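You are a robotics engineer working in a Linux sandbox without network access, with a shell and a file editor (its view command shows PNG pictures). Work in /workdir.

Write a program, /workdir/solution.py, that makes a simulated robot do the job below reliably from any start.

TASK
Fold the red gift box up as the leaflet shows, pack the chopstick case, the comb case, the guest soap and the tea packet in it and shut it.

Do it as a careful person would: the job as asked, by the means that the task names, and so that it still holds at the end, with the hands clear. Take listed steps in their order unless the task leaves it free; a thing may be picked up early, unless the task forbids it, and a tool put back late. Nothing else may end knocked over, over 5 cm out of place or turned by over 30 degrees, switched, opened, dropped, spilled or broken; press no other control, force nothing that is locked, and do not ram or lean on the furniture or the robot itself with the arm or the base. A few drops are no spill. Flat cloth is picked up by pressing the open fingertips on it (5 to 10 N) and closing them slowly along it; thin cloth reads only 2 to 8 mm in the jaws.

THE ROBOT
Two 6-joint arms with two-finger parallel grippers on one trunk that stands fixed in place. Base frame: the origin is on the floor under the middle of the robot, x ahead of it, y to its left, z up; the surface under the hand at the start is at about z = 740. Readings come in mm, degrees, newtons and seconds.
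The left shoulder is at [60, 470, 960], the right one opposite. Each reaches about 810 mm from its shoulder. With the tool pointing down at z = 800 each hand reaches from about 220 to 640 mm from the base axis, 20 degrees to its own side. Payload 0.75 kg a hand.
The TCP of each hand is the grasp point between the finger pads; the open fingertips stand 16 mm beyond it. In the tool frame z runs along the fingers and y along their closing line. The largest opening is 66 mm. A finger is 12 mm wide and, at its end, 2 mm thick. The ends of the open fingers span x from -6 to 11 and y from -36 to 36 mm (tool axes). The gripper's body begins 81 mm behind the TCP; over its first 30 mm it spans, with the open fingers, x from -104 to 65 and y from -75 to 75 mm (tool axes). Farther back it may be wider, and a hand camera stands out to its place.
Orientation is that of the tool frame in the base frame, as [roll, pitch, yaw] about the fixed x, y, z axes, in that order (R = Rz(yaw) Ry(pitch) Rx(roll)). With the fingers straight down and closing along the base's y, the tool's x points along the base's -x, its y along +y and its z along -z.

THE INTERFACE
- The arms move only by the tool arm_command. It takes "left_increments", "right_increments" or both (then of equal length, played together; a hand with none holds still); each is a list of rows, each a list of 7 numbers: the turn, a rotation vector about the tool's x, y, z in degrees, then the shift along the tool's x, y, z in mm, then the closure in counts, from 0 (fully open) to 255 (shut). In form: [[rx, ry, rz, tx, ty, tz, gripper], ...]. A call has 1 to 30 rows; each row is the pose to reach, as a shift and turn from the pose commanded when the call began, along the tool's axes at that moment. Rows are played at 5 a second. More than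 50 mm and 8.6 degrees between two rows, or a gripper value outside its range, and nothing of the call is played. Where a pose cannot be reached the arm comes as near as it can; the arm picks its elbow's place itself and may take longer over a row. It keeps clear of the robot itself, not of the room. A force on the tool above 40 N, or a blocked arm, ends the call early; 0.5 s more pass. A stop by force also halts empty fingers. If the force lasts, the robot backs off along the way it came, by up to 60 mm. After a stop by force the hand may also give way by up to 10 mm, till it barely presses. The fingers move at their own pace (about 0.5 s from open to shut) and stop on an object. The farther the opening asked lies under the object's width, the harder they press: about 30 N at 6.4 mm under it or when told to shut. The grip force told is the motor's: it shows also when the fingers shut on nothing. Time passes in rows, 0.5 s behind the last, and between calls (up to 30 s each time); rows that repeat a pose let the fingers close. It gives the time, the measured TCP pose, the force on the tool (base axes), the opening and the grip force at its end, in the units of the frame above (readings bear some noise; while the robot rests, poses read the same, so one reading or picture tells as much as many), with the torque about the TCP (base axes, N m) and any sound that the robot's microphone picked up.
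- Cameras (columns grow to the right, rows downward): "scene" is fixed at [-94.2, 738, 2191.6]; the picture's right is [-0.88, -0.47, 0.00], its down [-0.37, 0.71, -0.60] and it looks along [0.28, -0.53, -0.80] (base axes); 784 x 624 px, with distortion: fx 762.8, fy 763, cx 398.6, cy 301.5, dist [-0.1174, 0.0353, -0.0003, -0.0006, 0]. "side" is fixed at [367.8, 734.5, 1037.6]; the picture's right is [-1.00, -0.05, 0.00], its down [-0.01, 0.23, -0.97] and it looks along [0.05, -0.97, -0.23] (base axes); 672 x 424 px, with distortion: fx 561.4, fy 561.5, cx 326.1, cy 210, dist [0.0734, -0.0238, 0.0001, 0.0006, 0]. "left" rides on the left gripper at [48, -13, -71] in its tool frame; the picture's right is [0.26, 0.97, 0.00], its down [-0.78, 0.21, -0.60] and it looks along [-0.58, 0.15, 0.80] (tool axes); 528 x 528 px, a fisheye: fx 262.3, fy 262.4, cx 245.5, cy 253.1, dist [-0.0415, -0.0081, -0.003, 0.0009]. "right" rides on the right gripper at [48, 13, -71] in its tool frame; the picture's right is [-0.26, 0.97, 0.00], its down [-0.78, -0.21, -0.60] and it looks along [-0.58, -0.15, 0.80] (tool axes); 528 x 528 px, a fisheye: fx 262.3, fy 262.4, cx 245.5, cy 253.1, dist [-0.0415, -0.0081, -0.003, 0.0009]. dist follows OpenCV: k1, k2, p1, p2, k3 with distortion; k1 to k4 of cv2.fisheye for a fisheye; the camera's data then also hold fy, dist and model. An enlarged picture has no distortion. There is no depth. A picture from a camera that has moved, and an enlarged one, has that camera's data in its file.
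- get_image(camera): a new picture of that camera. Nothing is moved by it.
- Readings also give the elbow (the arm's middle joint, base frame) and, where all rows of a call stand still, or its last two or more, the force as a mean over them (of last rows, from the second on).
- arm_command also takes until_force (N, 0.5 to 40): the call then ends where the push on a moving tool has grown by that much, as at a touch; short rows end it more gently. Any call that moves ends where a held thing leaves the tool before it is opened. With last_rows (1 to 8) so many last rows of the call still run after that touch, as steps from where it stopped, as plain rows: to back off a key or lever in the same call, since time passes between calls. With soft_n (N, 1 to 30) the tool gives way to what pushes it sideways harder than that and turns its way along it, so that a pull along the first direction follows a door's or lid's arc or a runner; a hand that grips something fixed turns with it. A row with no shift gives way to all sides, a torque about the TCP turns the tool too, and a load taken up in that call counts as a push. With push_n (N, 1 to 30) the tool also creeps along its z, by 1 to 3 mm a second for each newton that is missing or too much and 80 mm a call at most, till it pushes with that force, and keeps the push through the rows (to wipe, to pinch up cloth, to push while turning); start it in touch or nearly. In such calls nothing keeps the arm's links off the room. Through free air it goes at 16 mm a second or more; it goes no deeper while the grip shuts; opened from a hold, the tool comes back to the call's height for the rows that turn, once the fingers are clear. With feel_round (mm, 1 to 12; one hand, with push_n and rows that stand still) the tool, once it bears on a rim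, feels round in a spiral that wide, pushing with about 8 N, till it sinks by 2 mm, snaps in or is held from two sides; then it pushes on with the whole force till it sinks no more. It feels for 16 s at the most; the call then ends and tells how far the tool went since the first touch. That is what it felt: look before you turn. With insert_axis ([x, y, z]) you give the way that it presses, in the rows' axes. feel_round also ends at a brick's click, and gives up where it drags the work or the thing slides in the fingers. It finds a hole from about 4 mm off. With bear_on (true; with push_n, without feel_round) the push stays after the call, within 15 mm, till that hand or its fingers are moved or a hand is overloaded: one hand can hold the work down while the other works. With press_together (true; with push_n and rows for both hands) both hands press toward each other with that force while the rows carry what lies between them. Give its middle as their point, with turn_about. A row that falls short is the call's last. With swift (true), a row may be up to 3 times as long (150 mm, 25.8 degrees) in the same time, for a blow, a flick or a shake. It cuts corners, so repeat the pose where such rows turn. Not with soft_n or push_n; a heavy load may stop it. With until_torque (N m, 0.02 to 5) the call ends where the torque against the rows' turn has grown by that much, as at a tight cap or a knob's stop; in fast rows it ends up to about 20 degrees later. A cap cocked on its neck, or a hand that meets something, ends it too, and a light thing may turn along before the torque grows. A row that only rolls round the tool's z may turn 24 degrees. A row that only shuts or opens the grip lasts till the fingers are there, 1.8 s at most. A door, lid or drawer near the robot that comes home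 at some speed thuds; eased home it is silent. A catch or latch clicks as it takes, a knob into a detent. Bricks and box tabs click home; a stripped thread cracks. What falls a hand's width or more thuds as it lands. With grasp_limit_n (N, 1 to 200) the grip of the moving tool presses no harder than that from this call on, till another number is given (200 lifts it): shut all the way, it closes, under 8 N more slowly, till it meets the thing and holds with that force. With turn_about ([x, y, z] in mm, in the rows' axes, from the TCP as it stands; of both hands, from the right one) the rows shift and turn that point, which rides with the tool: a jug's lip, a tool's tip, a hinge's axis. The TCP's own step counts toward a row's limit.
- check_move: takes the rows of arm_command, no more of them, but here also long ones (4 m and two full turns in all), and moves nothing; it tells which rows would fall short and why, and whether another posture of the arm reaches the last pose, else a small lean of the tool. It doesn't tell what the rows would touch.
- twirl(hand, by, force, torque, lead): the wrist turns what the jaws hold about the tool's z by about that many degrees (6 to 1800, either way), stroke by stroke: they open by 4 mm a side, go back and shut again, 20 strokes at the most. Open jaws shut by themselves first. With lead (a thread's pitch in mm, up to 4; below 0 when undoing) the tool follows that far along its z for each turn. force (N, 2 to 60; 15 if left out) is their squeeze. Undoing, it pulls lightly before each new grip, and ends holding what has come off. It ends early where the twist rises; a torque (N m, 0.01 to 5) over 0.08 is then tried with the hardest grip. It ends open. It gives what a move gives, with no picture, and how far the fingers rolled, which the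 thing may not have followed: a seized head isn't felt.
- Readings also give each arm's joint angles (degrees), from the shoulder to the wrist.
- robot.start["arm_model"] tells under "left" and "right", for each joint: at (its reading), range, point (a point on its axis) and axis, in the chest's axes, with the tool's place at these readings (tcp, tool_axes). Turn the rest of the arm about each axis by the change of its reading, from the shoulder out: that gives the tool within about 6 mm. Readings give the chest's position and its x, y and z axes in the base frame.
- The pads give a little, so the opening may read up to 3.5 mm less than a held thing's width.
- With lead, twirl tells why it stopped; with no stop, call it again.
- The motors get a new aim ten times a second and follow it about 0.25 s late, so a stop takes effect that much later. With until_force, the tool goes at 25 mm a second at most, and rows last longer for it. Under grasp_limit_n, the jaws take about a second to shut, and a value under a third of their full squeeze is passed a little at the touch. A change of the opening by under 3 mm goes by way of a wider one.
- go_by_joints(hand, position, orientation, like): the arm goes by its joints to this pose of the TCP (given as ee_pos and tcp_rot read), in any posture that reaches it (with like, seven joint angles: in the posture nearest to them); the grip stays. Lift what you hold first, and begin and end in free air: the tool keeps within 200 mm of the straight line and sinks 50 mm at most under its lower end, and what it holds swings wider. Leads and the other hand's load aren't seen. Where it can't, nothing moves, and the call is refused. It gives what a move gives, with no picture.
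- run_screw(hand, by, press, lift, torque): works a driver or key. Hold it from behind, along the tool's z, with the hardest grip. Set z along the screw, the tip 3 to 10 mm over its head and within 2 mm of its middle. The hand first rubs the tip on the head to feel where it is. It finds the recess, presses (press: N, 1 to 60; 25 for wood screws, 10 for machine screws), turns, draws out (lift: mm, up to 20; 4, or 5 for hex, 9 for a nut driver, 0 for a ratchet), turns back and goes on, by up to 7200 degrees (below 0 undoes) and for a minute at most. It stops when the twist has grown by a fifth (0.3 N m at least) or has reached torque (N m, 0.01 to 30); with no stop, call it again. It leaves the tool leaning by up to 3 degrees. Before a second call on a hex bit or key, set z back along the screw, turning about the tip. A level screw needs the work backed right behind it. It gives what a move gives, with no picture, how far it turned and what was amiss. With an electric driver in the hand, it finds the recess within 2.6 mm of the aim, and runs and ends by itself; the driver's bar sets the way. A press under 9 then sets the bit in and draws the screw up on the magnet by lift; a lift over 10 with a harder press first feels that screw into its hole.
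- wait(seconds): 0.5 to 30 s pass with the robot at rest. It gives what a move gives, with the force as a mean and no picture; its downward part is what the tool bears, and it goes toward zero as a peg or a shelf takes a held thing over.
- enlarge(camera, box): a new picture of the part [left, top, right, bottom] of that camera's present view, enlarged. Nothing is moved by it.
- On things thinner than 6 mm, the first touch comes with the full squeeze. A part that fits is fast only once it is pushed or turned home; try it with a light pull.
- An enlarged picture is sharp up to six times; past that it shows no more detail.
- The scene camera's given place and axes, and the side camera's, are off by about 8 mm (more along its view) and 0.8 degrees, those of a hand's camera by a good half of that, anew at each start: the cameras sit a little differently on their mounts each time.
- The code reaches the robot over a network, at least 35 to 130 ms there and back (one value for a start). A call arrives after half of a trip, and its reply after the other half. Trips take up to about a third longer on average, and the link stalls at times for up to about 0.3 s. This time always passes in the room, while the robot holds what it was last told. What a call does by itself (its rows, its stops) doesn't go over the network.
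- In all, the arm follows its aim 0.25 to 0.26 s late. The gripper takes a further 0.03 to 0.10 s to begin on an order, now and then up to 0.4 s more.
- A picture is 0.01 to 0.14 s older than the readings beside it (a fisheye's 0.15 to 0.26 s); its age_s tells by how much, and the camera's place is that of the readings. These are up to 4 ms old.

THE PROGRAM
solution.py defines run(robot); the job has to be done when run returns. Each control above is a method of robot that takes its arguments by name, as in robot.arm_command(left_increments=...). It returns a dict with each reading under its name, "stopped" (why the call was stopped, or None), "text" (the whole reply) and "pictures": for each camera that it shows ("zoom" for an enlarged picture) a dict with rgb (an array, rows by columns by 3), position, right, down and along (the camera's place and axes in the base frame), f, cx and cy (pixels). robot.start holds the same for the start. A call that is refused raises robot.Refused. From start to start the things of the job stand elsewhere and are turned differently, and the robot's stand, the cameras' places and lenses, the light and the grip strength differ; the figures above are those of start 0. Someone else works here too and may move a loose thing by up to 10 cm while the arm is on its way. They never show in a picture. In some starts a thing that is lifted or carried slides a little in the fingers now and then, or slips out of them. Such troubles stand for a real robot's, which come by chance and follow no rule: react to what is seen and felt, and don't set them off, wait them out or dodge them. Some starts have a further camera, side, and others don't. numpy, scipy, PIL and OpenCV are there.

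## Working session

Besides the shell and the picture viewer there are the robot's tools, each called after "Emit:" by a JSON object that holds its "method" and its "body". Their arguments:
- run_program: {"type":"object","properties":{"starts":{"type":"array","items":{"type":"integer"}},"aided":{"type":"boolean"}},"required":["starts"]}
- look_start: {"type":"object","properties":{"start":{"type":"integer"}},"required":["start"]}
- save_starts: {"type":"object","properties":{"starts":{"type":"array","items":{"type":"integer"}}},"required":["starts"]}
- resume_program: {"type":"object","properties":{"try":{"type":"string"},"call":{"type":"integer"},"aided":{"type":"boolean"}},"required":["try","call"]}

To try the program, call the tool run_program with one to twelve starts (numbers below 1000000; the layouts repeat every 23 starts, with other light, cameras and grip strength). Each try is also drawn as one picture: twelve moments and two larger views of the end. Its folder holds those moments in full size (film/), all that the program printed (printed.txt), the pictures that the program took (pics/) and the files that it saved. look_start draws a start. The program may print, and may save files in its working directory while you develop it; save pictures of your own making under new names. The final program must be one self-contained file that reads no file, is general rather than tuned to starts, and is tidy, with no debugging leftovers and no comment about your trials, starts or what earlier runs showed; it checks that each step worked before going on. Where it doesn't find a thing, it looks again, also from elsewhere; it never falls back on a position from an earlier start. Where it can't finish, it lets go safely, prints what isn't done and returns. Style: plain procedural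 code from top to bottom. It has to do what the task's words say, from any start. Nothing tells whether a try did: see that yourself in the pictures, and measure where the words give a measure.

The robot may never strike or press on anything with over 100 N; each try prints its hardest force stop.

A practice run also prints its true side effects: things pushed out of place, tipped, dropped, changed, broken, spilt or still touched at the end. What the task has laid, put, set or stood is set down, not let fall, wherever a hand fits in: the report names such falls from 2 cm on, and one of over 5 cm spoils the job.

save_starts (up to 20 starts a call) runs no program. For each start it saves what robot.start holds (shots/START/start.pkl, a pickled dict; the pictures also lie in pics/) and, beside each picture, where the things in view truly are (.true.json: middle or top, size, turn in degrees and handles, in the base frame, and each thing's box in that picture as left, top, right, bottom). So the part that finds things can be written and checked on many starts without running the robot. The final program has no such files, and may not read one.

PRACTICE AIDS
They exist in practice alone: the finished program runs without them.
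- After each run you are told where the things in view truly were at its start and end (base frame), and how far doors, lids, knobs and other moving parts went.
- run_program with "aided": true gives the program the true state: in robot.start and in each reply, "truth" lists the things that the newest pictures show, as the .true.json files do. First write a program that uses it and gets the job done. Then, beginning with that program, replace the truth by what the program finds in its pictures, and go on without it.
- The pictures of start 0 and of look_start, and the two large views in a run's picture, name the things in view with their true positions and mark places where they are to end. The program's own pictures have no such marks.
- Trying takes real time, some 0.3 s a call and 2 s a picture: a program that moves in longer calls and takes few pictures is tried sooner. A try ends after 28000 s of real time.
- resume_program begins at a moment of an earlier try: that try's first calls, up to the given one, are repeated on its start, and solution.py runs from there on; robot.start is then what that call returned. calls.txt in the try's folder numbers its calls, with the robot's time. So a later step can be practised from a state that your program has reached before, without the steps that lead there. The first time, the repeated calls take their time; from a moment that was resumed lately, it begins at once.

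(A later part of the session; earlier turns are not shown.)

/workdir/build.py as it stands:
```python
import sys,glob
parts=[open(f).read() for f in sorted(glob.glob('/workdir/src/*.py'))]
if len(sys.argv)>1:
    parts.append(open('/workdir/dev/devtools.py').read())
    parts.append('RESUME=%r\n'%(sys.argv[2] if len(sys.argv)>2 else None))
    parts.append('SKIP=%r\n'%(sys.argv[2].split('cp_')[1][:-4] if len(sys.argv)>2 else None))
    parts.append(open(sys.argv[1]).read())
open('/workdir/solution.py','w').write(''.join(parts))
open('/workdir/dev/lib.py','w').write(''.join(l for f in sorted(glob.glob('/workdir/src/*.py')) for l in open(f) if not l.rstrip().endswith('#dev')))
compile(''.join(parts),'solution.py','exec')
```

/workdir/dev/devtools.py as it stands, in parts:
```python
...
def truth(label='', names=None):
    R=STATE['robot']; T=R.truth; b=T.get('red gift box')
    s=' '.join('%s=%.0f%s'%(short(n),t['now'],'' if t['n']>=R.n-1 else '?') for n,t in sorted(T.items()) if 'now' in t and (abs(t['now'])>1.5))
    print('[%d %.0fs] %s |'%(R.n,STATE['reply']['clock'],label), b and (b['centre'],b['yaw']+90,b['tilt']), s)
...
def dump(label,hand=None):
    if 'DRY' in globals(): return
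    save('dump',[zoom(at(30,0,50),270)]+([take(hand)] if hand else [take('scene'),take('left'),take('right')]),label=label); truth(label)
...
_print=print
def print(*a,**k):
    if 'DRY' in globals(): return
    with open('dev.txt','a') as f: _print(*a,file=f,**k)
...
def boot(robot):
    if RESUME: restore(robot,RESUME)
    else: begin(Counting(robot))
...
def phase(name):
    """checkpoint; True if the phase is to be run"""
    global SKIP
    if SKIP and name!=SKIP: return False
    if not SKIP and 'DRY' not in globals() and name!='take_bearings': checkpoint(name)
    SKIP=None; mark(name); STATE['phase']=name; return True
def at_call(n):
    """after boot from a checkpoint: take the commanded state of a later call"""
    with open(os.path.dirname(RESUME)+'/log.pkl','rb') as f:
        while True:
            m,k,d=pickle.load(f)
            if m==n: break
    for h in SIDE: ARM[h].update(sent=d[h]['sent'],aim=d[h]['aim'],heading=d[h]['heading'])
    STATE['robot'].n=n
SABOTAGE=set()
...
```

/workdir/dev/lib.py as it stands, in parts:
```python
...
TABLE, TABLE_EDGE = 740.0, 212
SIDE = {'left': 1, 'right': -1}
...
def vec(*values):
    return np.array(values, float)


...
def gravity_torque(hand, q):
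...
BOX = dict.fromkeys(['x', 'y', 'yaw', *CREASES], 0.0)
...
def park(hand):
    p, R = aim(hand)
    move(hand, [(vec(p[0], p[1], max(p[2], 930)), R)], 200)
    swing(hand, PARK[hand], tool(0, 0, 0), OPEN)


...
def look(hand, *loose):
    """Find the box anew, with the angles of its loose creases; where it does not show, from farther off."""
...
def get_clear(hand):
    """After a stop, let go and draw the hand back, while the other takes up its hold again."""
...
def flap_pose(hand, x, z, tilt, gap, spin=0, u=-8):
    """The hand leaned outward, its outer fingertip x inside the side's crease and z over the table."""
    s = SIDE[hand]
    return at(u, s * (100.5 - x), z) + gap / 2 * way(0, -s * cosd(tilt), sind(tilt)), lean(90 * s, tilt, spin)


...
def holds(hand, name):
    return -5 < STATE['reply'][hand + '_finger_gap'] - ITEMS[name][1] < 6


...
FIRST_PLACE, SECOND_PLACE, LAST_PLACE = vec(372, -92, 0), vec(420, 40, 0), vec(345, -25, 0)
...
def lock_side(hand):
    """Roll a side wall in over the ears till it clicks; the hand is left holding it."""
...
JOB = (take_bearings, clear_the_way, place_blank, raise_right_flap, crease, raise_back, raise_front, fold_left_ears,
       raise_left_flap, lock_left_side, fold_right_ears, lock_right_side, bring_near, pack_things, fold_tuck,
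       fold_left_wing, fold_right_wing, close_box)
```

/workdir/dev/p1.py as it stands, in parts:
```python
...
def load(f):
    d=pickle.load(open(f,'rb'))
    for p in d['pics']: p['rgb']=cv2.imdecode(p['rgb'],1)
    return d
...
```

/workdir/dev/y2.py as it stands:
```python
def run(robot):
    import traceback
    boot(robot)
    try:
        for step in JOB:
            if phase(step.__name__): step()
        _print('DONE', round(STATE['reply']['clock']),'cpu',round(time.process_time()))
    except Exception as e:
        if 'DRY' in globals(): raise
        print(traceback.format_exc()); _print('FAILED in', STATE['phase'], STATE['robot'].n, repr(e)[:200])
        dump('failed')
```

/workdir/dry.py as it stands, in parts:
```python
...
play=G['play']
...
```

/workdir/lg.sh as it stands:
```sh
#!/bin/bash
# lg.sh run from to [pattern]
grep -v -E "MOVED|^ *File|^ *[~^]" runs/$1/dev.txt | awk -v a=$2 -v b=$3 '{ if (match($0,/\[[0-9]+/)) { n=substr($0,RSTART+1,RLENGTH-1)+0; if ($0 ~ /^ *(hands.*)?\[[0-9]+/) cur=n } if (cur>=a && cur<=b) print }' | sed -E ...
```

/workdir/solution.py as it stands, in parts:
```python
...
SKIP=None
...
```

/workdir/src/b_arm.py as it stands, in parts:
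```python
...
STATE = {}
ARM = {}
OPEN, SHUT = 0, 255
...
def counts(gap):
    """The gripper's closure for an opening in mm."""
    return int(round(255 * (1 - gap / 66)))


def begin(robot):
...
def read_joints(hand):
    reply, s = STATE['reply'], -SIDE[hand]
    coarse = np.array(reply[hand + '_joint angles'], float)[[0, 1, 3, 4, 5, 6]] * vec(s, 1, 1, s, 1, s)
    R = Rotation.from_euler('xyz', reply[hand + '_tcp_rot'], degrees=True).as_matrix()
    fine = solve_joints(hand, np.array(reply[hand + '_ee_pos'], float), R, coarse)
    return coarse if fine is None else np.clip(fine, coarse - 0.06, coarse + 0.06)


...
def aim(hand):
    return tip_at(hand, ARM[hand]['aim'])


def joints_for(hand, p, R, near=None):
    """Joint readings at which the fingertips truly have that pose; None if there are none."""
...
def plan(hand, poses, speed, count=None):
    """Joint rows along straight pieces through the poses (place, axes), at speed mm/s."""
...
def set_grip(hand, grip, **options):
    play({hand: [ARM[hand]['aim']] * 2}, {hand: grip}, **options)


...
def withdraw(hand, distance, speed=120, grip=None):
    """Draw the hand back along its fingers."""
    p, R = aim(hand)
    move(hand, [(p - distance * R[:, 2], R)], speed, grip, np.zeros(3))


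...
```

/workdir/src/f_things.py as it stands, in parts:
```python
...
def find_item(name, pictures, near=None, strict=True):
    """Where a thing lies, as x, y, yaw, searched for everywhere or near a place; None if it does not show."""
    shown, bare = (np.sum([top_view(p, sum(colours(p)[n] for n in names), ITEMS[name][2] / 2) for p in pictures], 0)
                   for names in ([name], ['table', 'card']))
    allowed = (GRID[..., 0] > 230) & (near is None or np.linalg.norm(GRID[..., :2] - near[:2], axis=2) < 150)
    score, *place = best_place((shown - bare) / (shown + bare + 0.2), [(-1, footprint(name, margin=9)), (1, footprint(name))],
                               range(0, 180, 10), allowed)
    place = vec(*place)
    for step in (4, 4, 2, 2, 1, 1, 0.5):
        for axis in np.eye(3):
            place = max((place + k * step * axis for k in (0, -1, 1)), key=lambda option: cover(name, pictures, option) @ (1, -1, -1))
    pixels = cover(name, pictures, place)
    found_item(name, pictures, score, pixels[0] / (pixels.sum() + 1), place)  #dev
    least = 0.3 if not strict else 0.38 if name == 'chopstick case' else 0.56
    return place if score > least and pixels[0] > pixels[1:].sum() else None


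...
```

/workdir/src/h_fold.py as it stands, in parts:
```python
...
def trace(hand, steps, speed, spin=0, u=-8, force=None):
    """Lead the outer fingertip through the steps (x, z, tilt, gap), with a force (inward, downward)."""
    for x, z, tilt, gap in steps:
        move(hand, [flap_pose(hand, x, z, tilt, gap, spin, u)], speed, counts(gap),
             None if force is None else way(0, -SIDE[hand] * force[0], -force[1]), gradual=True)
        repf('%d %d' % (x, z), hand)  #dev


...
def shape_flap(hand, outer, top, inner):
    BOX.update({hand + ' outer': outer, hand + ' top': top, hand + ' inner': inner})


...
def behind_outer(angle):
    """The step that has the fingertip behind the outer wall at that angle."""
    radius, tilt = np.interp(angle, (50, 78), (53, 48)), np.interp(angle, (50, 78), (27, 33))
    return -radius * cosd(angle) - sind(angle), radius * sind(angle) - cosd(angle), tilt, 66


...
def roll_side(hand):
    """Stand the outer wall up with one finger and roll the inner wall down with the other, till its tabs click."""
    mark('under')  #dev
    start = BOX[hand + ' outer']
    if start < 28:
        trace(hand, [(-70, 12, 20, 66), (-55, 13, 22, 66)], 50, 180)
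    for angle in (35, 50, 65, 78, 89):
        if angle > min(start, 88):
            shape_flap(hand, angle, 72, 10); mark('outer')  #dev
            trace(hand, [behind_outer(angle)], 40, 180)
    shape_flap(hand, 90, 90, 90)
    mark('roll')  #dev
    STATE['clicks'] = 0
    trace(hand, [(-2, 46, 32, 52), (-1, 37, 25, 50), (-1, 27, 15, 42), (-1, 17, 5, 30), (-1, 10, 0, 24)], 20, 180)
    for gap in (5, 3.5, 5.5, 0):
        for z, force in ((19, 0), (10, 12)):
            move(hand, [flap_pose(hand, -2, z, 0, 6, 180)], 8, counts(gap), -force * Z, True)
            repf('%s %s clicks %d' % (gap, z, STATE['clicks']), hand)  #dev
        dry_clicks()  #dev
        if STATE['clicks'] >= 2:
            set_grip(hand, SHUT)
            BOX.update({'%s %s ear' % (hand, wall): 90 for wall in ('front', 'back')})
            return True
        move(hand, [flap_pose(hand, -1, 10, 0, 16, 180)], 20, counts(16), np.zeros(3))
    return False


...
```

```bash
cd /workdir; cat > dev/q9.py <<'E'
import sys; sys.path.insert(0,'/workdir/dev'); from p1 import *
for h in SIDE: ARM[h]=dict(offset=np.zeros(6),shift=np.zeros(3))
for hand,pl in (('right',SECOND_PLACE),('left',FIRST_PLACE)):
  for yaw in (0,3,-3):
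    BOX.update(x=pl[0],y=pl[1],yaw=yaw)
    print(hand,yaw,*[joints_for(hand,*flap_pose(hand,*s,180)) for s in ((-34,39,27,66),(-11,51,27,66),(-11,47,33,66),(-1,48,33,66))],sep='\n   ') if yaw==0 else print(hand,yaw,joints_for(hand,*flap_pose(hand,-11,47,33,66,180)))
for f in sorted(glob.glob('runs/061_*/cp_clear_the_way.pkl')):
    c=pickle.load(open(f,'rb')); print(f[5:16],c['ARM']['left']['offset'],c['ARM']['right']['offset'])
E
python3 dev/q9.py
```

```text
right
   0
   [  41.3   36.2   90.8   32.7   39.1 -161.9]
   [  43.4   37.3   85.9   29.9   41.5 -156.6]
   [  41.5   36.4   90.5   42.    37.6 -168.9]
   [  42.4   37.3   88.5   40.8   37.9 -166.8]
right 3 [  40.6   37.6   88.2   41.6   40.5 -171.4]
right -3 [  42.5   35.3   92.6   42.1   34.7 -166.1]
left
   0
   [-50.   36.8  89.7 -29.8  35.9 151.6]
   [-51.8  38.3  84.  -26.5  39.  146.3]
   [-50.2  37.   89.4 -39.2  33.5 159.2]
   [-50.9  38.1  87.  -37.8  34.1 156.9]
left 3 [-51.2  36.1  91.1 -38.5  30.8 155.5]
left -3 [-49.2  38.   87.4 -39.6  36.3 162.5]
061_start69 [-0.7  0.  -0.2  2.3  0.6 -1.9] [ 0.5 -0.2  0.  -0.8 -0.4 -0.9]
061_start70 [ 0.5  0.1  0.3 -1.5 -1.5 -0.9] [-0.4 -0.2  0.3  1.3 -1.7 -1.2]
061_start71 [-1.   0.8 -0.4  6.8 -0.3 -0.7] [-0.3 -0.4  0.4  3.6 -1.7  2.6]
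061_start72 [-0.4  0.7  0.1  1.9  0.5 -1.6] [ 0.5  0.1  0.6 -3.5  0.7 -0.4]
061_start73 [ 0.1 -0.2  0.3 -0.8 -1.2  5.2] [ 0.3  0.2 -0.1 -1.9 -0.9 -0.3]
061_start74 [ 0.1 -0.1  0.2 -0.9 -3.6  0.7] [-0.6 -0.3  0.5  1.1 -0.1 -2.6]
061_start75 [ 0.3 -0.4  0.  -2.9 -0.8 -2.1] [ 0.5  0.4 -0.4 -3.3  0.2  1.4]
061_start76 [-1.2  0.1  0.3  4.1 -1.3 -0.4] [ 0.2  0.   0.1 -0.4  1.5  1.4]
061_start77 [ 0.7  0.3 -0.5 -1.3  1.4 -1.2] [-0.5 -0.1  0.1  2.4  0.  -1.4]
061_start78 [ 0.8  0.1  0.2 -0.6  1.1  0.8] [-0.9 -0.6  0.6  4.8 -2.8 -1.5]
061_start80 [ 0.4  0.2  0.  -1.8  0.3 -2.3] [-0.6  0.2  0.2  0.2  2.3  2.1]
```

```bash
cd /workdir; python3 - <<'E'
import sys; sys.path.insert(0,'/workdir/dev'); from p1 import *
for h in SIDE: ARM[h]=dict(offset=np.zeros(6),shift=np.zeros(3))
BOX.update(x=420,y=40,yaw=0)
for sp in (173,187): print(sp,joints_for('right',*flap_pose('right',-11,47,33,66,sp)))
E
grep -n "behind_outer(angle)\], 40\|(-2, 46, 32" src/h_fold.py
```

```text
173 [  41.5   36.4   90.4   41.9   37.6 -161.8]
187 None
242:            trace(hand, [behind_outer(angle)], 40, 180)
246:    trace(hand, [(-2, 46, 32, 52), (-1, 37, 25, 50), (-1, 27, 15, 42), (-1, 17, 5, 30), (-1, 10, 0, 24)], 20, 180)
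```

```bash
cd /workdir; python3 - <<'E'
def sub(p,old,new):
    s=open(p).read(); assert old in s,(p,old); open(p,'w').write(s.replace(old,new,1))
sub('src/h_fold.py',"trace(hand, [behind_outer(angle)], 40, 180)","trace(hand, [behind_outer(angle)], 40, askew)")
sub('src/h_fold.py',"    trace(hand, [(-2, 46, 32, 52), (-1, 37, 25, 50),","    trace(hand, [(-2, 46, 32, 52)], 20, askew)\n    trace(hand, [(-1, 37, 25, 50),")
sub('src/h_fold.py',"    start = BOX[hand + ' outer']\n","    start, askew = BOX[hand + ' outer'], 180 + 7 * SIDE[hand]\n")
E
cat > dev/r2.py <<'E'
def run(robot):
    import traceback
    global SKIP
    boot(robot); at_call(417); hand='right'; SKIP=None; STATE['phase']='lock_right_side'
    for h in SIDE:
        q=read_joints(h); ARM[h].update(sent=q - ARM[h]['sag'] * gravity_torque(h, q), adrift=True)
    ARM[hand].update(aim=read_joints(hand),heading=np.zeros(6),grip=counts(24)); BOX['lid']=0
    SABOTAGE.add('lid 40')
    try:
        get_clear(hand); set_grip(hand, OPEN); withdraw(hand, 60, 60)
        shape_flap(hand, 50, 70, 20)
        look(hand, *[hand + part for part in (' outer', ' top', ' inner')]); truth('after')
        lock_side(hand)
        for step in JOB[JOB.index(bring_near):]:
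            if phase(step.__name__): step()
        _print('DONE')
    except Exception as e:
        print(traceback.format_exc()); _print('FAILED in', STATE['phase'], STATE['robot'].n, repr(e)[:200]); dump('failed')
E
python3 build.py dev/r2.py /workdir/runs/061_start71/cp_lock_right_side.pkl
```

```text
(no output)
```

Emit:
{"method": "resume_program", "body": {"try": "061_start71", "call": 417, "aided": true}}

```text
start 71: the program ran to its end; ended at 1258 s after 278 calls; force stops 1, the hardest at 40 N; side effects: none; picture: runs/063_start71/film.png
truly, at the start (base frame, mm): red gift box middle [402.0, -102.0, 741.0], turned -127.0 degrees; chopstick case middle [324.0, 193.0, 748.0], turned 54.0 degrees; red gift box inside top [405.0, -105.0, 742.0], turned -127.0 degrees; comb case middle [300.0, -528.0, 748.0], turned -64.0 degrees; guest soap middle [502.0, 108.0, 751.0], turned 73.0 degrees; tea packet middle [413.0, -440.0, 749.0], turned -32.0 degrees; red gift box right lid wing middle [469.0, -295.0, 741.0], turned to 0.0 degrees (shut 90.0, open 0.0); red gift box front wall middle [335.0, -52.0, 741.0], turned to 0.0 degrees (shut 90.0, open 0.0); red gift box left front ear middle [410.0, 46.0, 741.0], turned to -0.0 degrees (shut 90.0, open 0.0); red gift box right back ear middle [394.0, -250.0, 741.0], turned to -0.0 degrees (shut 90.0, open 0.0); red gift box left outer wall middle [480.0, 1.0, 741.0], turned to -0.0 degrees (shut 90.0, open 0.0); red gift box left wall top middle [499.0, 26.0, 741.0], turned to -0.0 degrees (shut 90.0, open 0.0); red gift box left inner wall middle [517.0, 50.0, 741.0], turned to -0.0 degrees (shut 90.0, open 0.0); red gift box lid middle [536.0, -203.0, 741.0], turned to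 0.0 degrees (shut 90.0, open 0.0); red gift box right inner wall middle [287.0, -255.0, 741.0], turned to -0.0 degrees (shut 90.0, open 0.0); red gift box right wall top middle [306.0, -230.0, 741.0], turned to -0.0 degrees (shut 90.0, open 0.0)
truly, at the end (base frame, mm): red gift box middle [336.0, -30.0, 741.0], turned -90.0 degrees; chopstick case middle [322.0, -31.0, 768.0], turned 90.0 degrees; red gift box inside top [340.0, -30.0, 742.0], turned -90.0 degrees; comb case middle [336.0, -32.0, 750.0], turned -176.0 degrees; guest soap middle [334.0, 23.0, 751.0], turned -1.0 degrees; tea packet middle [336.0, -85.0, 751.0], turned 2.0 degrees; knurled post middle [325.0, 295.0, 780.0], turned 90.0 degrees; knurled post middle [415.0, 295.0, 780.0], turned 90.0 degrees; red gift box left wall top middle [335.0, 68.0, 798.0], turned to 92.1 degrees (shut 90.0, open 0.0); red gift box right wall top middle [336.0, -129.0, 798.0], turned to 90.6 degrees (shut 90.0, open 0.0); offer board middle [542.0, 310.0, 815.0], turned -90.0 degrees; red gift box left outer wall middle [335.0, 71.0, 770.0], turned to 89.5 degrees (shut 90.0, open 0.0); red gift box left lid wing middle [340.0, 62.0, 774.0], turned to 89.2 degrees (shut 90.0, open 0.0); red gift box left back ear middle [369.0, 68.0, 770.0], turned to 89.5 degrees (shut 90.0, open 0.0); red gift box right outer wall middle [336.0, -131.0, 770.0], turned to 89.5 degrees (shut 90.0, open 0.0); red gift box left inner wall middle [335.0, 66.0, 770.0], turned to 87.6 degrees (shut 90.0, open 0.0)
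truly, parts that move: red gift box right lid wing turns from 90 (shut) to 0 (open) degrees: 0 at the start, 0 to 147.1 on the way, 88.8 at the end; red gift box front wall turns from 90 (shut) to 0 (open) degrees: 0 at the start, 0 to 144.4 on the way, 84.4 at the end; red gift box left front ear turns from 90 (shut) to 0 (open) degrees: -0 at the start, -7.6 to 146.7 on the way, 89.4 at the end; red gift box right back ear turns from 90 (shut) to 0 (open) degrees: -0 at the start, -1.2 to 172 on the way, 89.5 at the end; red gift box left outer wall turns from 90 (shut) to 0 (open) degrees: -0 at the start, -0.1 to 90.8 on the way, 89.5 at the end; red gift box left wall top turns from 90 (shut) to 0 (open) degrees: -0 at the start, -1.4 to 125.5 on the way, 92.1 at the end; red gift box left inner wall turns from 90 (shut) to 0 (open) degrees: -0 at the start, -0 to 105 on the way, 87.6 at the end; red gift box lid turns from 90 (shut) to 0 (open) degrees: 0 at the start, -2.9 to 96.7 on the way, 96.6 at the end
DONE
```

```bash
cd /workdir; ./lg.sh 063_start71 417 800 "look|find|NOT|STOP|stopped|trouble|clicks|after|TRAVEL|steer|press|\] -" | cut -c1-150; grep -E "^(STOPPED|stopped|NOT|  TRAVEL)" runs/063_start71/dev.txt | cut -c1-150
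```

```text
[428 756s] look right n530/641 [425.7 48.8 0.7] err [1.7 -0.5 0.1] Router 56/? Rtop 65/? Rinner 16/?
 [428] find chopstick case 2 pics 0.42 0.91 [340. 253. 53.] err [-0.8 0.7 -0.6]
[428 756s] after | ([422, 41], 0, 0) back=84 front=84 Lbackear=90 Lfrontear=90 Linner=89 Louter=90 Ltop=91
 [432] -22 45 [-7.7 -95.2 59.5] F [8.8 8. -4.5] Router=63.7 Rtop=72.4 Rinner=6.8 [422, 40] 0.0 0 gap 66.0
 [433] -10 46 [-7. -84.1 66.2] F [-1.5 -2.3 1.9] Router=78.7 Rtop=72.4 Rinner=6.7 [422, 40] 0.0 0 gap 66.0
 [434] -1 47 [-7.4 -77.8 66.8] F [-6.8 -7.1 2.3] Router=86.4 Rtop=72.3 Rinner=6.7 [422, 40] 0.0 0 gap 66.0
 [435] -2 46 [-6.6 -81.4 61.2] F [2.1 2. 3.6] Router=88.3 Rtop=72.1 Rinner=6.7 [422, 40] 0.0 0 gap 52.5
 [436] -1 37 [-5.6 -80.9 49. ] F [-6.3 -6.4 3.2] Router=87.2 Rtop=85.3 Rinner=7.3 [422, 40] 0.0 0 gap 50.3
 [437] -1 27 [-4.4 -81.5 37.5] F [-8.1 -8.4 4. ] Router=91.2 Rtop=78.7 Rinner=36.3 [423, 40] 0.0 0 gap 41.7
 [438] -1 17 [-6.5 -86.6 21.9] F [-1.9 -0.8 4.2] Router=90.1 Rtop=91.7 Rinner=55.9 [423, 41] 0.0 0 gap 28.7
 [439] -1 10 [-6.9 -89. 13. ] F [-7.8 -10.3 2.5] Router=89.9 Rtop=92.0 Rinner=67.2 [424, 41] 1.0 0 gap 23.9
 [440] 5 19 clicks 0 [-9.6 -99.5 15.6] F [10.2 12.9 -4.9] Router=89.7 Rtop=76.4 Rinner=103.9 [422, 39, 742.0] 0.0 1 gap 6.5
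 [441] 5 10 clicks 2 [-9.9 -99.9 6.8] F [-4. -4. 7.2] Router=89.6 Rtop=89.9 Rinner=90.5 [422, 39] 0.0 0 gap 6.7
[451 801s] look left n603/702 [424.4 46.4 1.2] err [0.3 0.2 0.5] back 84/84
[461 818s] look right n626/736 [348.3 -27.9 -0.4] err [2.3 -1.1 -0. ] back 84/? Rbackear 81/90
 [465] find guest soap 1 pics 0.70 0.94 [409.5 212. -1. ] err [-1.6 1.7 -0.6]
 [468] took [52.1 241. 2.9] F [-1. 0.4 4.8] [344, -35] -1.0 0 gap 39.3
 [472] down [-9.9 50.2 8.4] F [0.2 -2.9 6.4] [344, -36] -1.0 0 gap 39.2
 [477] find guest soap 1 pics 0.67 0.99 [346.5 23.5 0. ] err [1.4 1.3 0.4]
[482 857s] look left n670/791 [348.7 -28.2 -0.4] err [2.6 -0.4 -0. ] back 84/?
 [486] find tea packet 1 pics 0.67 1.00 [421. -432. 147.] err [-5.1 -3. -1.6]
 [489] took [67.1 -398.1 4.7] F [3.8 0.9 3.7] [344, -36] -1.0 0 gap 40.8
 [493] down [-10.6 -50.8 9. ] F [1. 2.1 8.4] [344, -36] -1.0 0 gap 40.8
 [498] find tea packet 1 pics 0.63 1.00 [346.5 -79.5 0.5] err [2.4 -0.8 -0.1]
[503 894s] look right n643/752 [348.8 -28.3 -0.4] err [2.8 -0.6 -0. ] back 84/? Rbackear 80/90
 [506] find comb case 1 pics 0.63 0.99 [310. -521. 116.] err [-4.6 -6.6 -0.6]
 [509] took [-31.7 -502.1 4.8] F [-0.9 0.1 3.8] [344, -36] -1.0 0 gap 34.5
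 TRAVEL 510 comb case right [-40. -0. 105.] lack 8 35
 [514] down [-10.8 2.5 6.7] F [-4.7 -6.8 6.6] [344, -36] -1.0 0 gap 34.5
 [519] find comb case 1 pics 0.48 1.00 [348. -28.5 2.5] err [1.9 -0.8 -0.1]
[524 935s] look right n645/755 [349. -26.3 -0.7] err [2. -0.5 -0.3] back 84/?
 [527] find chopstick case 1 pics 0.54 0.96 [338. 253.5 54. ] err [-1.6 2.6 0.4]
 [530] took [-14.9 280. 3.1] F [-5. 5.7 7.5] [345, -34] -1.0 0 gap 25.2
 [534] down [35.3 249.8 3. ] F [-12.2 8.5 15.3] [345, -34] -1.0 0 gap 25.1
 [539] find chopstick case 1 pics 0.63 0.96 [385.5 223.5 29.5] err [-3. 2. -0.1]
 [543] find chopstick case 1 pics 0.71 0.97 [388.5 223. 29. ] err [-0.6 0.1 -0.6]
 [546] took [35. 250.9 3.5] F [-1. 0.6 3.7] [345, -34] -1.0 0 gap 25.5
 [550] down [-14.2 -0.5 23.8] F [2.7 -6.8 10.7] [345, -34] -1.0 0 gap 25.5
 [555] find chopstick case 1 pics 0.33 0.98 [336. -31.5 89. ] err [-4.7 -3. -0.6]
[559 997s] look left n679/791 [348.9 -26.3 -0.7] err [1.9 -0.6 -0.3] back 84/?
[568 1011s] look left n624/723 [348.7 -27.2 -0.6] err [2.6 -0.4 -0.2] back 84/84 Lfrontear 81/89
 [572] tuck over [42.7 70.1 159.4] F [-6.5 5.5 5.9] tuck=109.5 lid=2.2 [345, -35] -1.0 0 gap 1.0
 TRAVEL 575 fold_tuck left [7.4 260.1 235. ] lack 5 13
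[579 1035s] look left n681/794 [348.5 -27. -0.4] err [2.5 -1.2 -0. ] back 84/84 tuck 50/50
 [582] follow [66.4 132.9 111.6] F [9.7 -3.6 -5.5] Lwing=2.8 [344, -34] -1.0 0 gap 0.0
 [583] follow [55.5 132.4 111.9] F [9. -2.9 -5.6] Lwing=11.5 [344, -34] -1.0 0 gap 0.0
 [584] follow [45.3 125.3 113.9] F [10. -1.1 -5.7] Lwing=23.5 [343, -34] -1.0 0 gap 0.0
[599 1069s] look left n709/822 [346.9 -26.4 0.5] err [1.8 -0.6 -0.1] back 84/84 Lwing 88/?
[612 1095s] look right n736/841 [347.3 -26.6 0.5] err [2.3 -0.8 -0.1] back 85/84
 [617] follow [43.5 -125.4 115.9] F [8.9 1.1 -5.1] Rwing=26.4 [342, -34, 742.0] -1.0 0 gap 0.0
 [618] follow [30.9 -111.7 113.2] F [7.7 0.7 -5.3] Rwing=58.4 [342, -35] -1.0 0 gap 0.0
 [619] follow [27. -98.5 114.6] F [7.2 0.7 -6.4] Rwing=86.8 [342, -35] -1.0 0 gap 0.0
 [620] follow [27. -86.6 114.4] F [7.6 1.9 -5.9] Rwing=108.1 [342, -35] -1.0 0 gap 0.0
 [621] follow [29.3 -71.8 115.1] F [-3.6 -4.4 2.3] Rwing=127.3 lid=1.4 [342, -35] -1.0 0 gap 0.0
 [622] follow [36.9 -64.8 115.8] F [-5.5 -5.4 2.7] Rwing=139.0 lid=-0.4 [342, -35] -1.0 0 gap 0.0
 [623] follow [42.5 -59.9 113.7] F [-5. -4.6 1.9] Rwing=146.1 lid=-2.8 [342, -35] -1.0 0 gap 0.0
 [625] follow [28.4 -71.7 112.6] F [5.1 3.9 -7. ] Rwing=123.3 lid=-1.9 [342, -35] -1.0 0 gap 0.0
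 [626] follow [26.9 -89.2 114.6] F [-1.2 0.3 -6.1] Rwing=100.9 [342, -35] -1.0 0 gap 0.0
 [627] follow [29.9 -111. 116.3] F [-5.8 -1.6 2.8] Rwing=87.6 [342, -35] -1.0 0 gap 0.0
 [628] out [29.9 -162.9 144.3] F [6.8 2.5 -5.4] Rwing=87.5 back=84.5 [342, -35] -1.0 0 gap 0.0
[632 1129s] look right n743/834 [346.8 -27.1 0. ] err [2.8 -0.3 0.4] back 85/84 Rwing 88/?
[640 1143s] look left n726/832 [346.6 -27.2 0.1] err [2.6 -0.5 0.4] back 85/?
 [643] steer 95 46 [63.1 9.1 164.3] F [16.8 -9.5 -5.3] lid=0.2 tuck=50.4 Lwing=89.3 Rwing=87.5 back=84.5 [342, -35] -1.0 0 gap 66.0
 [644] steer 82 58 [36.8 11. 155.5] F [13. -8.6 -2.6] lid=12.7 tuck=65.1 Lwing=89.3 Rwing=87.5 back=84.6 [342, -35] 0.0 0 gap 66.0
 [645] steer 74 74 [20.6 9.6 145.1] F [11.7 -8.7 -2.7] lid=21.3 tuck=79.0 Lwing=89.3 Rwing=87.5 back=85.1 [342, -34] 0.0 0 gap 62.2
 [646] steer 66 88 [9.1 8. 132.3] F [10. -7.8 -2. ] lid=30.5 tuck=91.7 Lwing=89.3 Rwing=87.5 back=85.2 front=84.5 [342, -34] 0.0 0 gap 58.2
 [647] steer 60 98 [2.9 7.8 124.5] F [2.9 -3.4 -2.3] lid=34.7 tuck=103.2 Lwing=89.3 Rwing=87.5 back=85.3 front=84.5 [341, -34] 0.0 0 gap 52.8
 [651] steer 50 105 [-7.3 7.1 111.4] F [3.4 -5.3 -1.1] lid=45.1 tuck=108.1 Lwing=89.3 Rwing=87.5 back=85.4 front=84.5 [340, -34] 0.0 0 gap 50.3
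 [652] steer 40 107 [-13.8 6.4 101.2] F [-4. 4.5 1.8] lid=53.2 tuck=107.9 Lwing=89.3 Rwing=87.7 back=85.4 front=84.5 [340, -34] 0.0 0 gap 50.2
stopped while trying to shut the lid: sabotage lid 40
[658 1175s] look left n714/810 [341.1 -22.4 0.7] err [2.1 -0.6 0.1] back 84/85 lid 27/26
NOT DONE shut the lid
 [661] steer 68 46 [13.8 6.3 152.8] F [13.4 -10.1 -3.8] lid=26.1 tuck=61.8 Lwing=89.2 Rwing=87.5 back=85.4 [337, -30] 0.0 0 gap 65.9
 [662] steer 68 58 [11.6 7.7 143.9] F [11.4 -10.1 -2.6] lid=28.7 tuck=61.9 Lwing=89.2 Rwing=87.5 back=85.4 [337, -30] 0.0 0 gap 65.9
 [663] steer 68 74 [10.8 8.3 138.4] F [10.8 -9. -2.7] lid=35.1 tuck=63.9 Lwing=89.2 Rwing=87.5 back=85.4 [337, -30] 0.0 0 gap 62.2
 [664] steer 66 88 [6.7 7.3 131.4] F [8.4 -9. -0.9] lid=40.0 tuck=78.0 Lwing=89.2 Rwing=87.5 back=85.4 [337, -30] 0.0 0 gap 58.2
 [665] steer 60 98 [2. 5.7 122.3] F [7.9 -9.3 -0.2] lid=47.4 tuck=85.1 Lwing=89.2 Rwing=87.5 back=85.5 [342, -31] 0.0 0 gap 54.7
 [669] steer 50 105 [-8.9 5.6 111.4] F [6. -10.8 -0.3] lid=56.4 tuck=90.4 Lwing=89.2 Rwing=87.8 back=85.5 front=84.5 [341, -31] 0.0 0 gap 49.9
 [670] steer 40 107 [-17.7 6.2 97.8] F [-5.9 9.6 1.1] lid=65.0 tuck=88.7 Lwing=89.2 Rwing=88.0 back=85.5 front=84.5 [341, -31] 0.0 0 gap 49.9
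 [671] steer 30 107 [-23.8 6.4 85.7] F [-0.3 -1.8 3.3] lid=69.1 tuck=90.8 Lwing=89.2 Rwing=88.1 back=85.5 front=84.5 [341, -31] 0.0 0 gap 49.9
 [672] steer 18 105 [-26.7 7.4 67.9] F [0.3 -1.8 4. ] lid=79.9 tuck=92.2 Lwing=89.2 Rwing=88.3 back=85.5 front=84.5 [341, -30] 0.0 0 gap 49.9
 [677] press 13 [-29.7 9. 66.6] F [-3.1 8.8 3.2] lid=83.0 tuck=90.6 Lwing=89.2 Rwing=88.4 back=85.5 front=84.5 [339, -30] 0.0 0 gap 58.4
 [678] press 7 [-36.2 10.4 64. ] F [-3.8 9.6 2.3] lid=89.8 tuck=87.3 Lwing=89.2 back=85.5 front=84.4 [335, -29] 0.0 0 gap 65.8
 [679] press -1 [-36.3 10. 61.3] F [-5.2 11. 5.4] lid=96.6 tuck=82.3 Lwing=89.2 back=85.5 front=84.4 [335, -29] 0.0 0 gap 65.8
[684 1222s] pressed | ([336, -30], 0, 0) back=86 front=84 Lfrontear=89 Linner=88 Louter=90 Ltop=92 Lwing=89 lid=97 Rbackear=90 tuck=82
[690 1231s] look right n739/888 [340. -22.9 0.7] err [1.9 -1.1 0.1] front 92/84 back 86/86 lid 95/97 Louter 98/90
[695 1258s] look left n617/770 [339.6 -23.2 0.7] err [1.6 -1.4 0.1] back 85/? lid 90/? Lbackear 82/90
  TRAVEL 510 comb case right [-40.  -0. 105.] lack 8 35
  TRAVEL 575 fold_tuck left [  7.4 260.1 235. ] lack 5 13
stopped while trying to shut the lid: sabotage lid 40
NOT DONE shut the lid
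```

```bash
cd /workdir; python3 - <<'E'
def sub(p,old,new):
    s=open(p).read(); assert old in s,(p,old); open(p,'w').write(s.replace(old,new,1))
sub('src/f_things.py',"least = 0.3 if not strict","least = 0.2 if not strict")
open('src/m_main.py','a').write('''

def give_up():
    """Set down what is carried, let go of the box and draw both hands back."""
    for hand in SIDE:
        try:
            if STATE['carrying'] and holds(hand, STATE['carrying']):
                p, R = aim(hand)
                play({hand: plan(hand, [(vec(p[0], p[1], TABLE + 5), R)], 25)}, until_force=15)
        except (Failed, STATE['robot'].Refused) as trouble:
            print('the %s hand went no lower: %s' % (hand, trouble))
        try:
            get_clear(hand)
            park(hand)
        except (Failed, STATE['robot'].Refused) as trouble:
            print('the %s hand is not back in its place: %s' % (hand, trouble))


def run(robot):
    begin(robot)
    for number, step in enumerate(JOB):
        try:
            step()
        except (Failed, robot.Refused) as trouble:
            print('Gave up: %s.' % trouble)
            print('Not done: %s.' % ', '.join(left.__name__.replace('_', ' ') for left in JOB[number:]))
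            give_up()
            return
    print('The box is folded, packed and shut.')
''')
E
python3 build.py dev/y2.py; python3 dry.py 12 p | tail -1; cp -r src /tmp/src_064
```

```text
dry ok, time 211 cpu 6
```

Emit:
{"method": "run_program", "body": {"starts": [81,82,83,84,85,86,87,88,89,90,91,96], "aided": true}}

```text
start 81: the program ran to its end; ended at 934 s after 543 calls; force stops 0; side effects: gift box left side is still touched; gift box left inner is still touched; picture: runs/064_start81/film.png
truly, at the start (base frame, mm): red gift box middle [349.0, -140.0, 741.0], turned -58.0 degrees; chopstick case middle [331.0, 254.0, 748.0], turned -126.0 degrees; red gift box inside top [352.0, -138.0, 742.0], turned -58.0 degrees; comb case middle [529.0, -472.0, 748.0], turned 103.0 degrees; guest soap middle [525.0, 131.0, 749.0], turned 24.0 degrees; tea packet middle [389.0, -413.0, 749.0], turned 62.0 degrees; red gift box left back ear middle [354.0, 9.0, 741.0], turned to 0.0 degrees (shut 90.0, open 0.0); red gift box left lid wing middle [433.0, 47.0, 741.0], turned to 0.0 degrees (shut 90.0, open 0.0); red gift box left wall top middle [264.0, -4.0, 741.0], turned to 0.0 degrees (shut 90.0, open 0.0); red gift box left inner wall middle [248.0, 22.0, 741.0], turned to 0.0 degrees (shut 90.0, open 0.0); red gift box left outer wall middle [280.0, -30.0, 741.0], turned to 0.0 degrees (shut 90.0, open 0.0); red gift box back wall middle [420.0, -95.0, 741.0], turned to -0.0 degrees (shut 90.0, open 0.0); red gift box right inner wall middle [449.0, -302.0, 741.0], turned to 0.0 degrees (shut 90.0, open 0.0); red gift box right front ear middle [343.0, -288.0, 741.0], turned to -0.0 degrees (shut 90.0, open 0.0); red gift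 box lid middle [491.0, -51.0, 741.0], turned to -0.0 degrees (shut 90.0, open 0.0); red gift box right wall top middle [433.0, -276.0, 741.0], turned to 0.0 degrees (shut 90.0, open 0.0)
truly, at the end (base frame, mm): red gift box middle [414.0, 37.0, 741.0], turned -91.0 degrees; chopstick case middle [331.0, 254.0, 748.0], turned -126.0 degrees; red gift box inside top [418.0, 37.0, 742.0], turned -91.0 degrees; comb case middle [529.0, -472.0, 748.0], turned 103.0 degrees; guest soap middle [412.0, 203.0, 749.0], turned -1.0 degrees; tea packet middle [389.0, -413.0, 749.0], turned 62.0 degrees; red gift box left inner wall middle [415.0, 133.0, 770.0], turned to 87.1 degrees (shut 90.0, open 0.0); red gift box left outer wall middle [415.0, 137.0, 770.0], turned to 90.0 degrees (shut 90.0, open 0.0); red gift box left front ear middle [385.0, 136.0, 768.0], turned to 89.6 degrees (shut 90.0, open 0.0); red gift box left wall top middle [415.0, 135.0, 798.0], turned to 93.4 degrees (shut 90.0, open 0.0); red gift box left back ear middle [449.0, 135.0, 770.0], turned to 89.6 degrees (shut 90.0, open 0.0); red gift box front wall middle [358.0, 37.0, 769.0], turned to 91.3 degrees (shut 90.0, open 0.0); red gift box back wall middle [472.0, 36.0, 770.0], turned to 86.1 degrees (shut 90.0, open 0.0); red gift box left lid wing middle [480.0, 149.0, 855.0], turned to -1.1 degrees (shut 90.0, open 0.0); red gift box lid middle [478.0, 35.0, 853.0], turned to -0.5 degrees (shut 90.0, open 0.0); red gift box right front ear middle [382.0, -62.0, 767.0], turned to 88.6 degrees (shut 90.0, open 0.0)
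truly, parts that move: red gift box left back ear turns from 90 (shut) to 0 (open) degrees: 0 at the start, -11.7 to 151 on the way, 89.6 at the end; red gift box left lid wing turns from 90 (shut) to 0 (open) degrees: 0 at the start, -1.4 to 1 on the way, -1.1 at the end; red gift box left wall top turns from 90 (shut) to 0 (open) degrees: 0 at the start, -0.6 to 126.9 on the way, 93.4 at the end; red gift box left inner wall turns from 90 (shut) to 0 (open) degrees: 0 at the start, 0 to 104.6 on the way, 87.1 at the end; red gift box left outer wall turns from 90 (shut) to 0 (open) degrees: 0 at the start, -0.2 to 90.4 on the way, 90 at the end; red gift box back wall turns from 90 (shut) to 0 (open) degrees: -0 at the start, -0.8 to 87.9 on the way, 86.1 at the end; red gift box right inner wall turns from 90 (shut) to 0 (open) degrees: 0 at the start, 0 to 18.2 on the way, 4.8 at the end; red gift box right front ear turns from 90 (shut) to 0 (open) degrees: -0 at the start, -8.4 to 148.9 on the way, 88.6 at the end
FAILED in lock_right_side 539 Failed('the right side wall does not click home')

start 82: the program ran to its end; ended at 780 s after 440 calls; force stops 0; side effects: gift box is still touched; picture: runs/064_start82/film.png
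truly, at the start (base frame, mm): red gift box middle [344.0, -84.0, 741.0], turned -98.0 degrees; chopstick case middle [555.0, 127.0, 748.0], turned -126.0 degrees; red gift box inside top [348.0, -85.0, 742.0], turned -98.0 degrees; comb case middle [496.0, -406.0, 748.0], turned 89.0 degrees; guest soap middle [390.0, 191.0, 749.0], turned -110.0 degrees; tea packet middle [288.0, -428.0, 749.0], turned 141.0 degrees; red gift box left outer wall middle [362.0, 44.0, 741.0], turned to 0.0 degrees (shut 90.0, open 0.0); red gift box left wall top middle [366.0, 74.0, 741.0], turned to 0.0 degrees (shut 90.0, open 0.0); red gift box left front ear middle [279.0, 49.0, 741.0], turned to -0.0 degrees (shut 90.0, open 0.0); red gift box left inner wall middle [371.0, 104.0, 741.0], turned to 0.0 degrees (shut 90.0, open 0.0); red gift box left back ear middle [443.0, 25.0, 741.0], turned to 0.0 degrees (shut 90.0, open 0.0); red gift box front wall middle [260.0, -72.0, 741.0], turned to 0.0 degrees (shut 90.0, open 0.0); red gift box back wall middle [427.0, -97.0, 741.0], turned to -0.0 degrees (shut 90.0, open 0.0); red gift box left lid wing middle [528.0, 4.0, 741.0], turned to 0.0 degrees (shut 90.0, open 0.0); red gift box lid middle [510.0, -108.0, 741.0], turned to -0.0 degrees (shut 90.0, open 0.0); red gift box right outer wall middle [325.0, -213.0, 741.0], turned to 0.0 degrees (shut 90.0, open 0.0)
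truly, at the end (base frame, mm): red gift box middle [369.0, -90.0, 741.0], turned -87.0 degrees; chopstick case middle [288.0, 210.0, 748.0], turned -120.0 degrees; red gift box inside top [373.0, -90.0, 742.0], turned -87.0 degrees; comb case middle [496.0, -406.0, 748.0], turned 89.0 degrees; guest soap middle [368.0, 209.0, 749.0], turned -180.0 degrees; tea packet middle [288.0, -428.0, 749.0], turned 141.0 degrees; red gift box right front ear middle [317.0, -216.0, 768.0], turned to -0.5 degrees (shut 90.0, open 0.0); red gift box right outer wall middle [376.0, -219.0, 741.0], turned to 0.2 degrees (shut 90.0, open 0.0); red gift box front wall middle [310.0, -93.0, 769.0], turned to 84.3 degrees (shut 90.0, open 0.0); red gift box right wall top middle [377.0, -249.0, 743.0], turned to 38.9 degrees (shut 90.0, open 0.0); red gift box right back ear middle [435.0, -209.0, 768.0], turned to -0.8 degrees (shut 90.0, open 0.0); red gift box back wall middle [428.0, -87.0, 769.0], turned to 83.8 degrees (shut 90.0, open 0.0); red gift box right inner wall middle [379.0, -271.0, 764.0], turned to 5.2 degrees (shut 90.0, open 0.0); red gift box right lid wing middle [442.0, -200.0, 854.0], turned to 0.2 degrees (shut 90.0, open 0.0); red gift box lid middle [436.0, -86.0, 852.0], turned to 1.2 degrees (shut 90.0, open 0.0); red gift box left front ear middle [329.0, 8.0, 770.0], turned to 86.8 degrees (shut 90.0, open 0.0)
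truly, parts that move: red gift box left outer wall turns from 90 (shut) to 0 (open) degrees: 0 at the start, -0.1 to 90.4 on the way, 51.7 at the end; red gift box left wall top turns from 90 (shut) to 0 (open) degrees: 0 at the start, -8 to 126.2 on the way, 25.7 at the end; red gift box left front ear turns from 90 (shut) to 0 (open) degrees: -0 at the start, -7.4 to 146.2 on the way, 86.8 at the end; red gift box left inner wall turns from 90 (shut) to 0 (open) degrees: 0 at the start, 0 to 127.7 on the way, 75.5 at the end; red gift box left back ear turns from 90 (shut) to 0 (open) degrees: 0 at the start, -12.3 to 147.9 on the way, 87.3 at the end; red gift box front wall turns from 90 (shut) to 0 (open) degrees: 0 at the start, 0 to 144.3 on the way, 84.3 at the end; red gift box back wall turns from 90 (shut) to 0 (open) degrees: -0 at the start, -0.7 to 85.8 on the way, 83.8 at the end; red gift box left lid wing turns from 90 (shut) to 0 (open) degrees: 0 at the start, 0 to 1 on the way, 0.8 at the end
FAILED in lock_left_side 436 Failed('the left side wall does not click home')

start 83: the program ran to its end; ended at 1018 s after 555 calls; force stops 7, the hardest at 40 N; side effects: none; picture: runs/064_start83/film.png
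truly, at the start (base frame, mm): red gift box middle [356.0, -157.0, 741.0], turned -120.0 degrees; chopstick case middle [342.0, 232.0, 748.0], turned 162.0 degrees; red gift box inside top [360.0, -159.0, 742.0], turned -120.0 degrees; comb case middle [288.0, -518.0, 748.0], turned 76.0 degrees; guest soap middle [573.0, 113.0, 749.0], turned -30.0 degrees; tea packet middle [578.0, -415.0, 749.0], turned 36.0 degrees; red gift box left front ear middle [346.0, -9.0, 741.0], turned to -0.0 degrees (shut 90.0, open 0.0); red gift box right back ear middle [367.0, -305.0, 741.0], turned to 0.0 degrees (shut 90.0, open 0.0); red gift box right outer wall middle [292.0, -269.0, 741.0], turned to 0.0 degrees (shut 90.0, open 0.0); red gift box front wall middle [284.0, -115.0, 741.0], turned to 0.0 degrees (shut 90.0, open 0.0); red gift box right wall top middle [276.0, -296.0, 741.0], turned to 0.0 degrees (shut 90.0, open 0.0); red gift box right inner wall middle [261.0, -322.0, 741.0], turned to 0.0 degrees (shut 90.0, open 0.0); red gift box right lid wing middle [447.0, -340.0, 741.0], turned to 0.0 degrees (shut 90.0, open 0.0); red gift box left outer wall middle [421.0, -44.0, 741.0], turned to 0.0 degrees (shut 90.0, open 0.0); red gift box back wall middle [430.0, -199.0, 741.0], turned to -0.0 degrees (shut 90.0, open 0.0); red gift box left wall top middle [436.0, -18.0, 741.0], turned to 0.0 degrees (shut 90.0, open 0.0)
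truly, at the end (base frame, mm): red gift box middle [345.0, -24.0, 741.0], turned -90.0 degrees; chopstick case middle [342.0, 232.0, 748.0], turned 162.0 degrees; red gift box inside top [349.0, -24.0, 742.0], turned -90.0 degrees; comb case middle [288.0, -518.0, 748.0], turned 76.0 degrees; guest soap middle [345.0, 26.0, 751.0], turned -1.0 degrees; tea packet middle [343.0, -76.0, 751.0], turned 0.0 degrees; red gift box left lid wing middle [409.0, 89.0, 854.0], turned to 0.8 degrees (shut 90.0, open 0.0); knurled post middle [325.0, 345.0, 780.0], turned 90.0 degrees; knurled post middle [415.0, 345.0, 780.0], turned 90.0 degrees; red gift box left wall top middle [345.0, 74.0, 798.0], turned to 89.8 degrees (shut 90.0, open 0.0); offer board middle [542.0, 360.0, 815.0], turned -90.0 degrees; red gift box left outer wall middle [345.0, 77.0, 770.0], turned to 89.5 degrees (shut 90.0, open 0.0); red gift box left back ear middle [379.0, 74.0, 770.0], turned to 89.5 degrees (shut 90.0, open 0.0); red gift box left inner wall middle [345.0, 72.0, 770.0], turned to 90.5 degrees (shut 90.0, open 0.0); red gift box tuck flap middle [414.0, -25.0, 933.0], turned to -0.0 degrees (shut 90.0, open 0.0); red gift box left front ear middle [312.0, 74.0, 770.0], turned to 89.5 degrees (shut 90.0, open 0.0)
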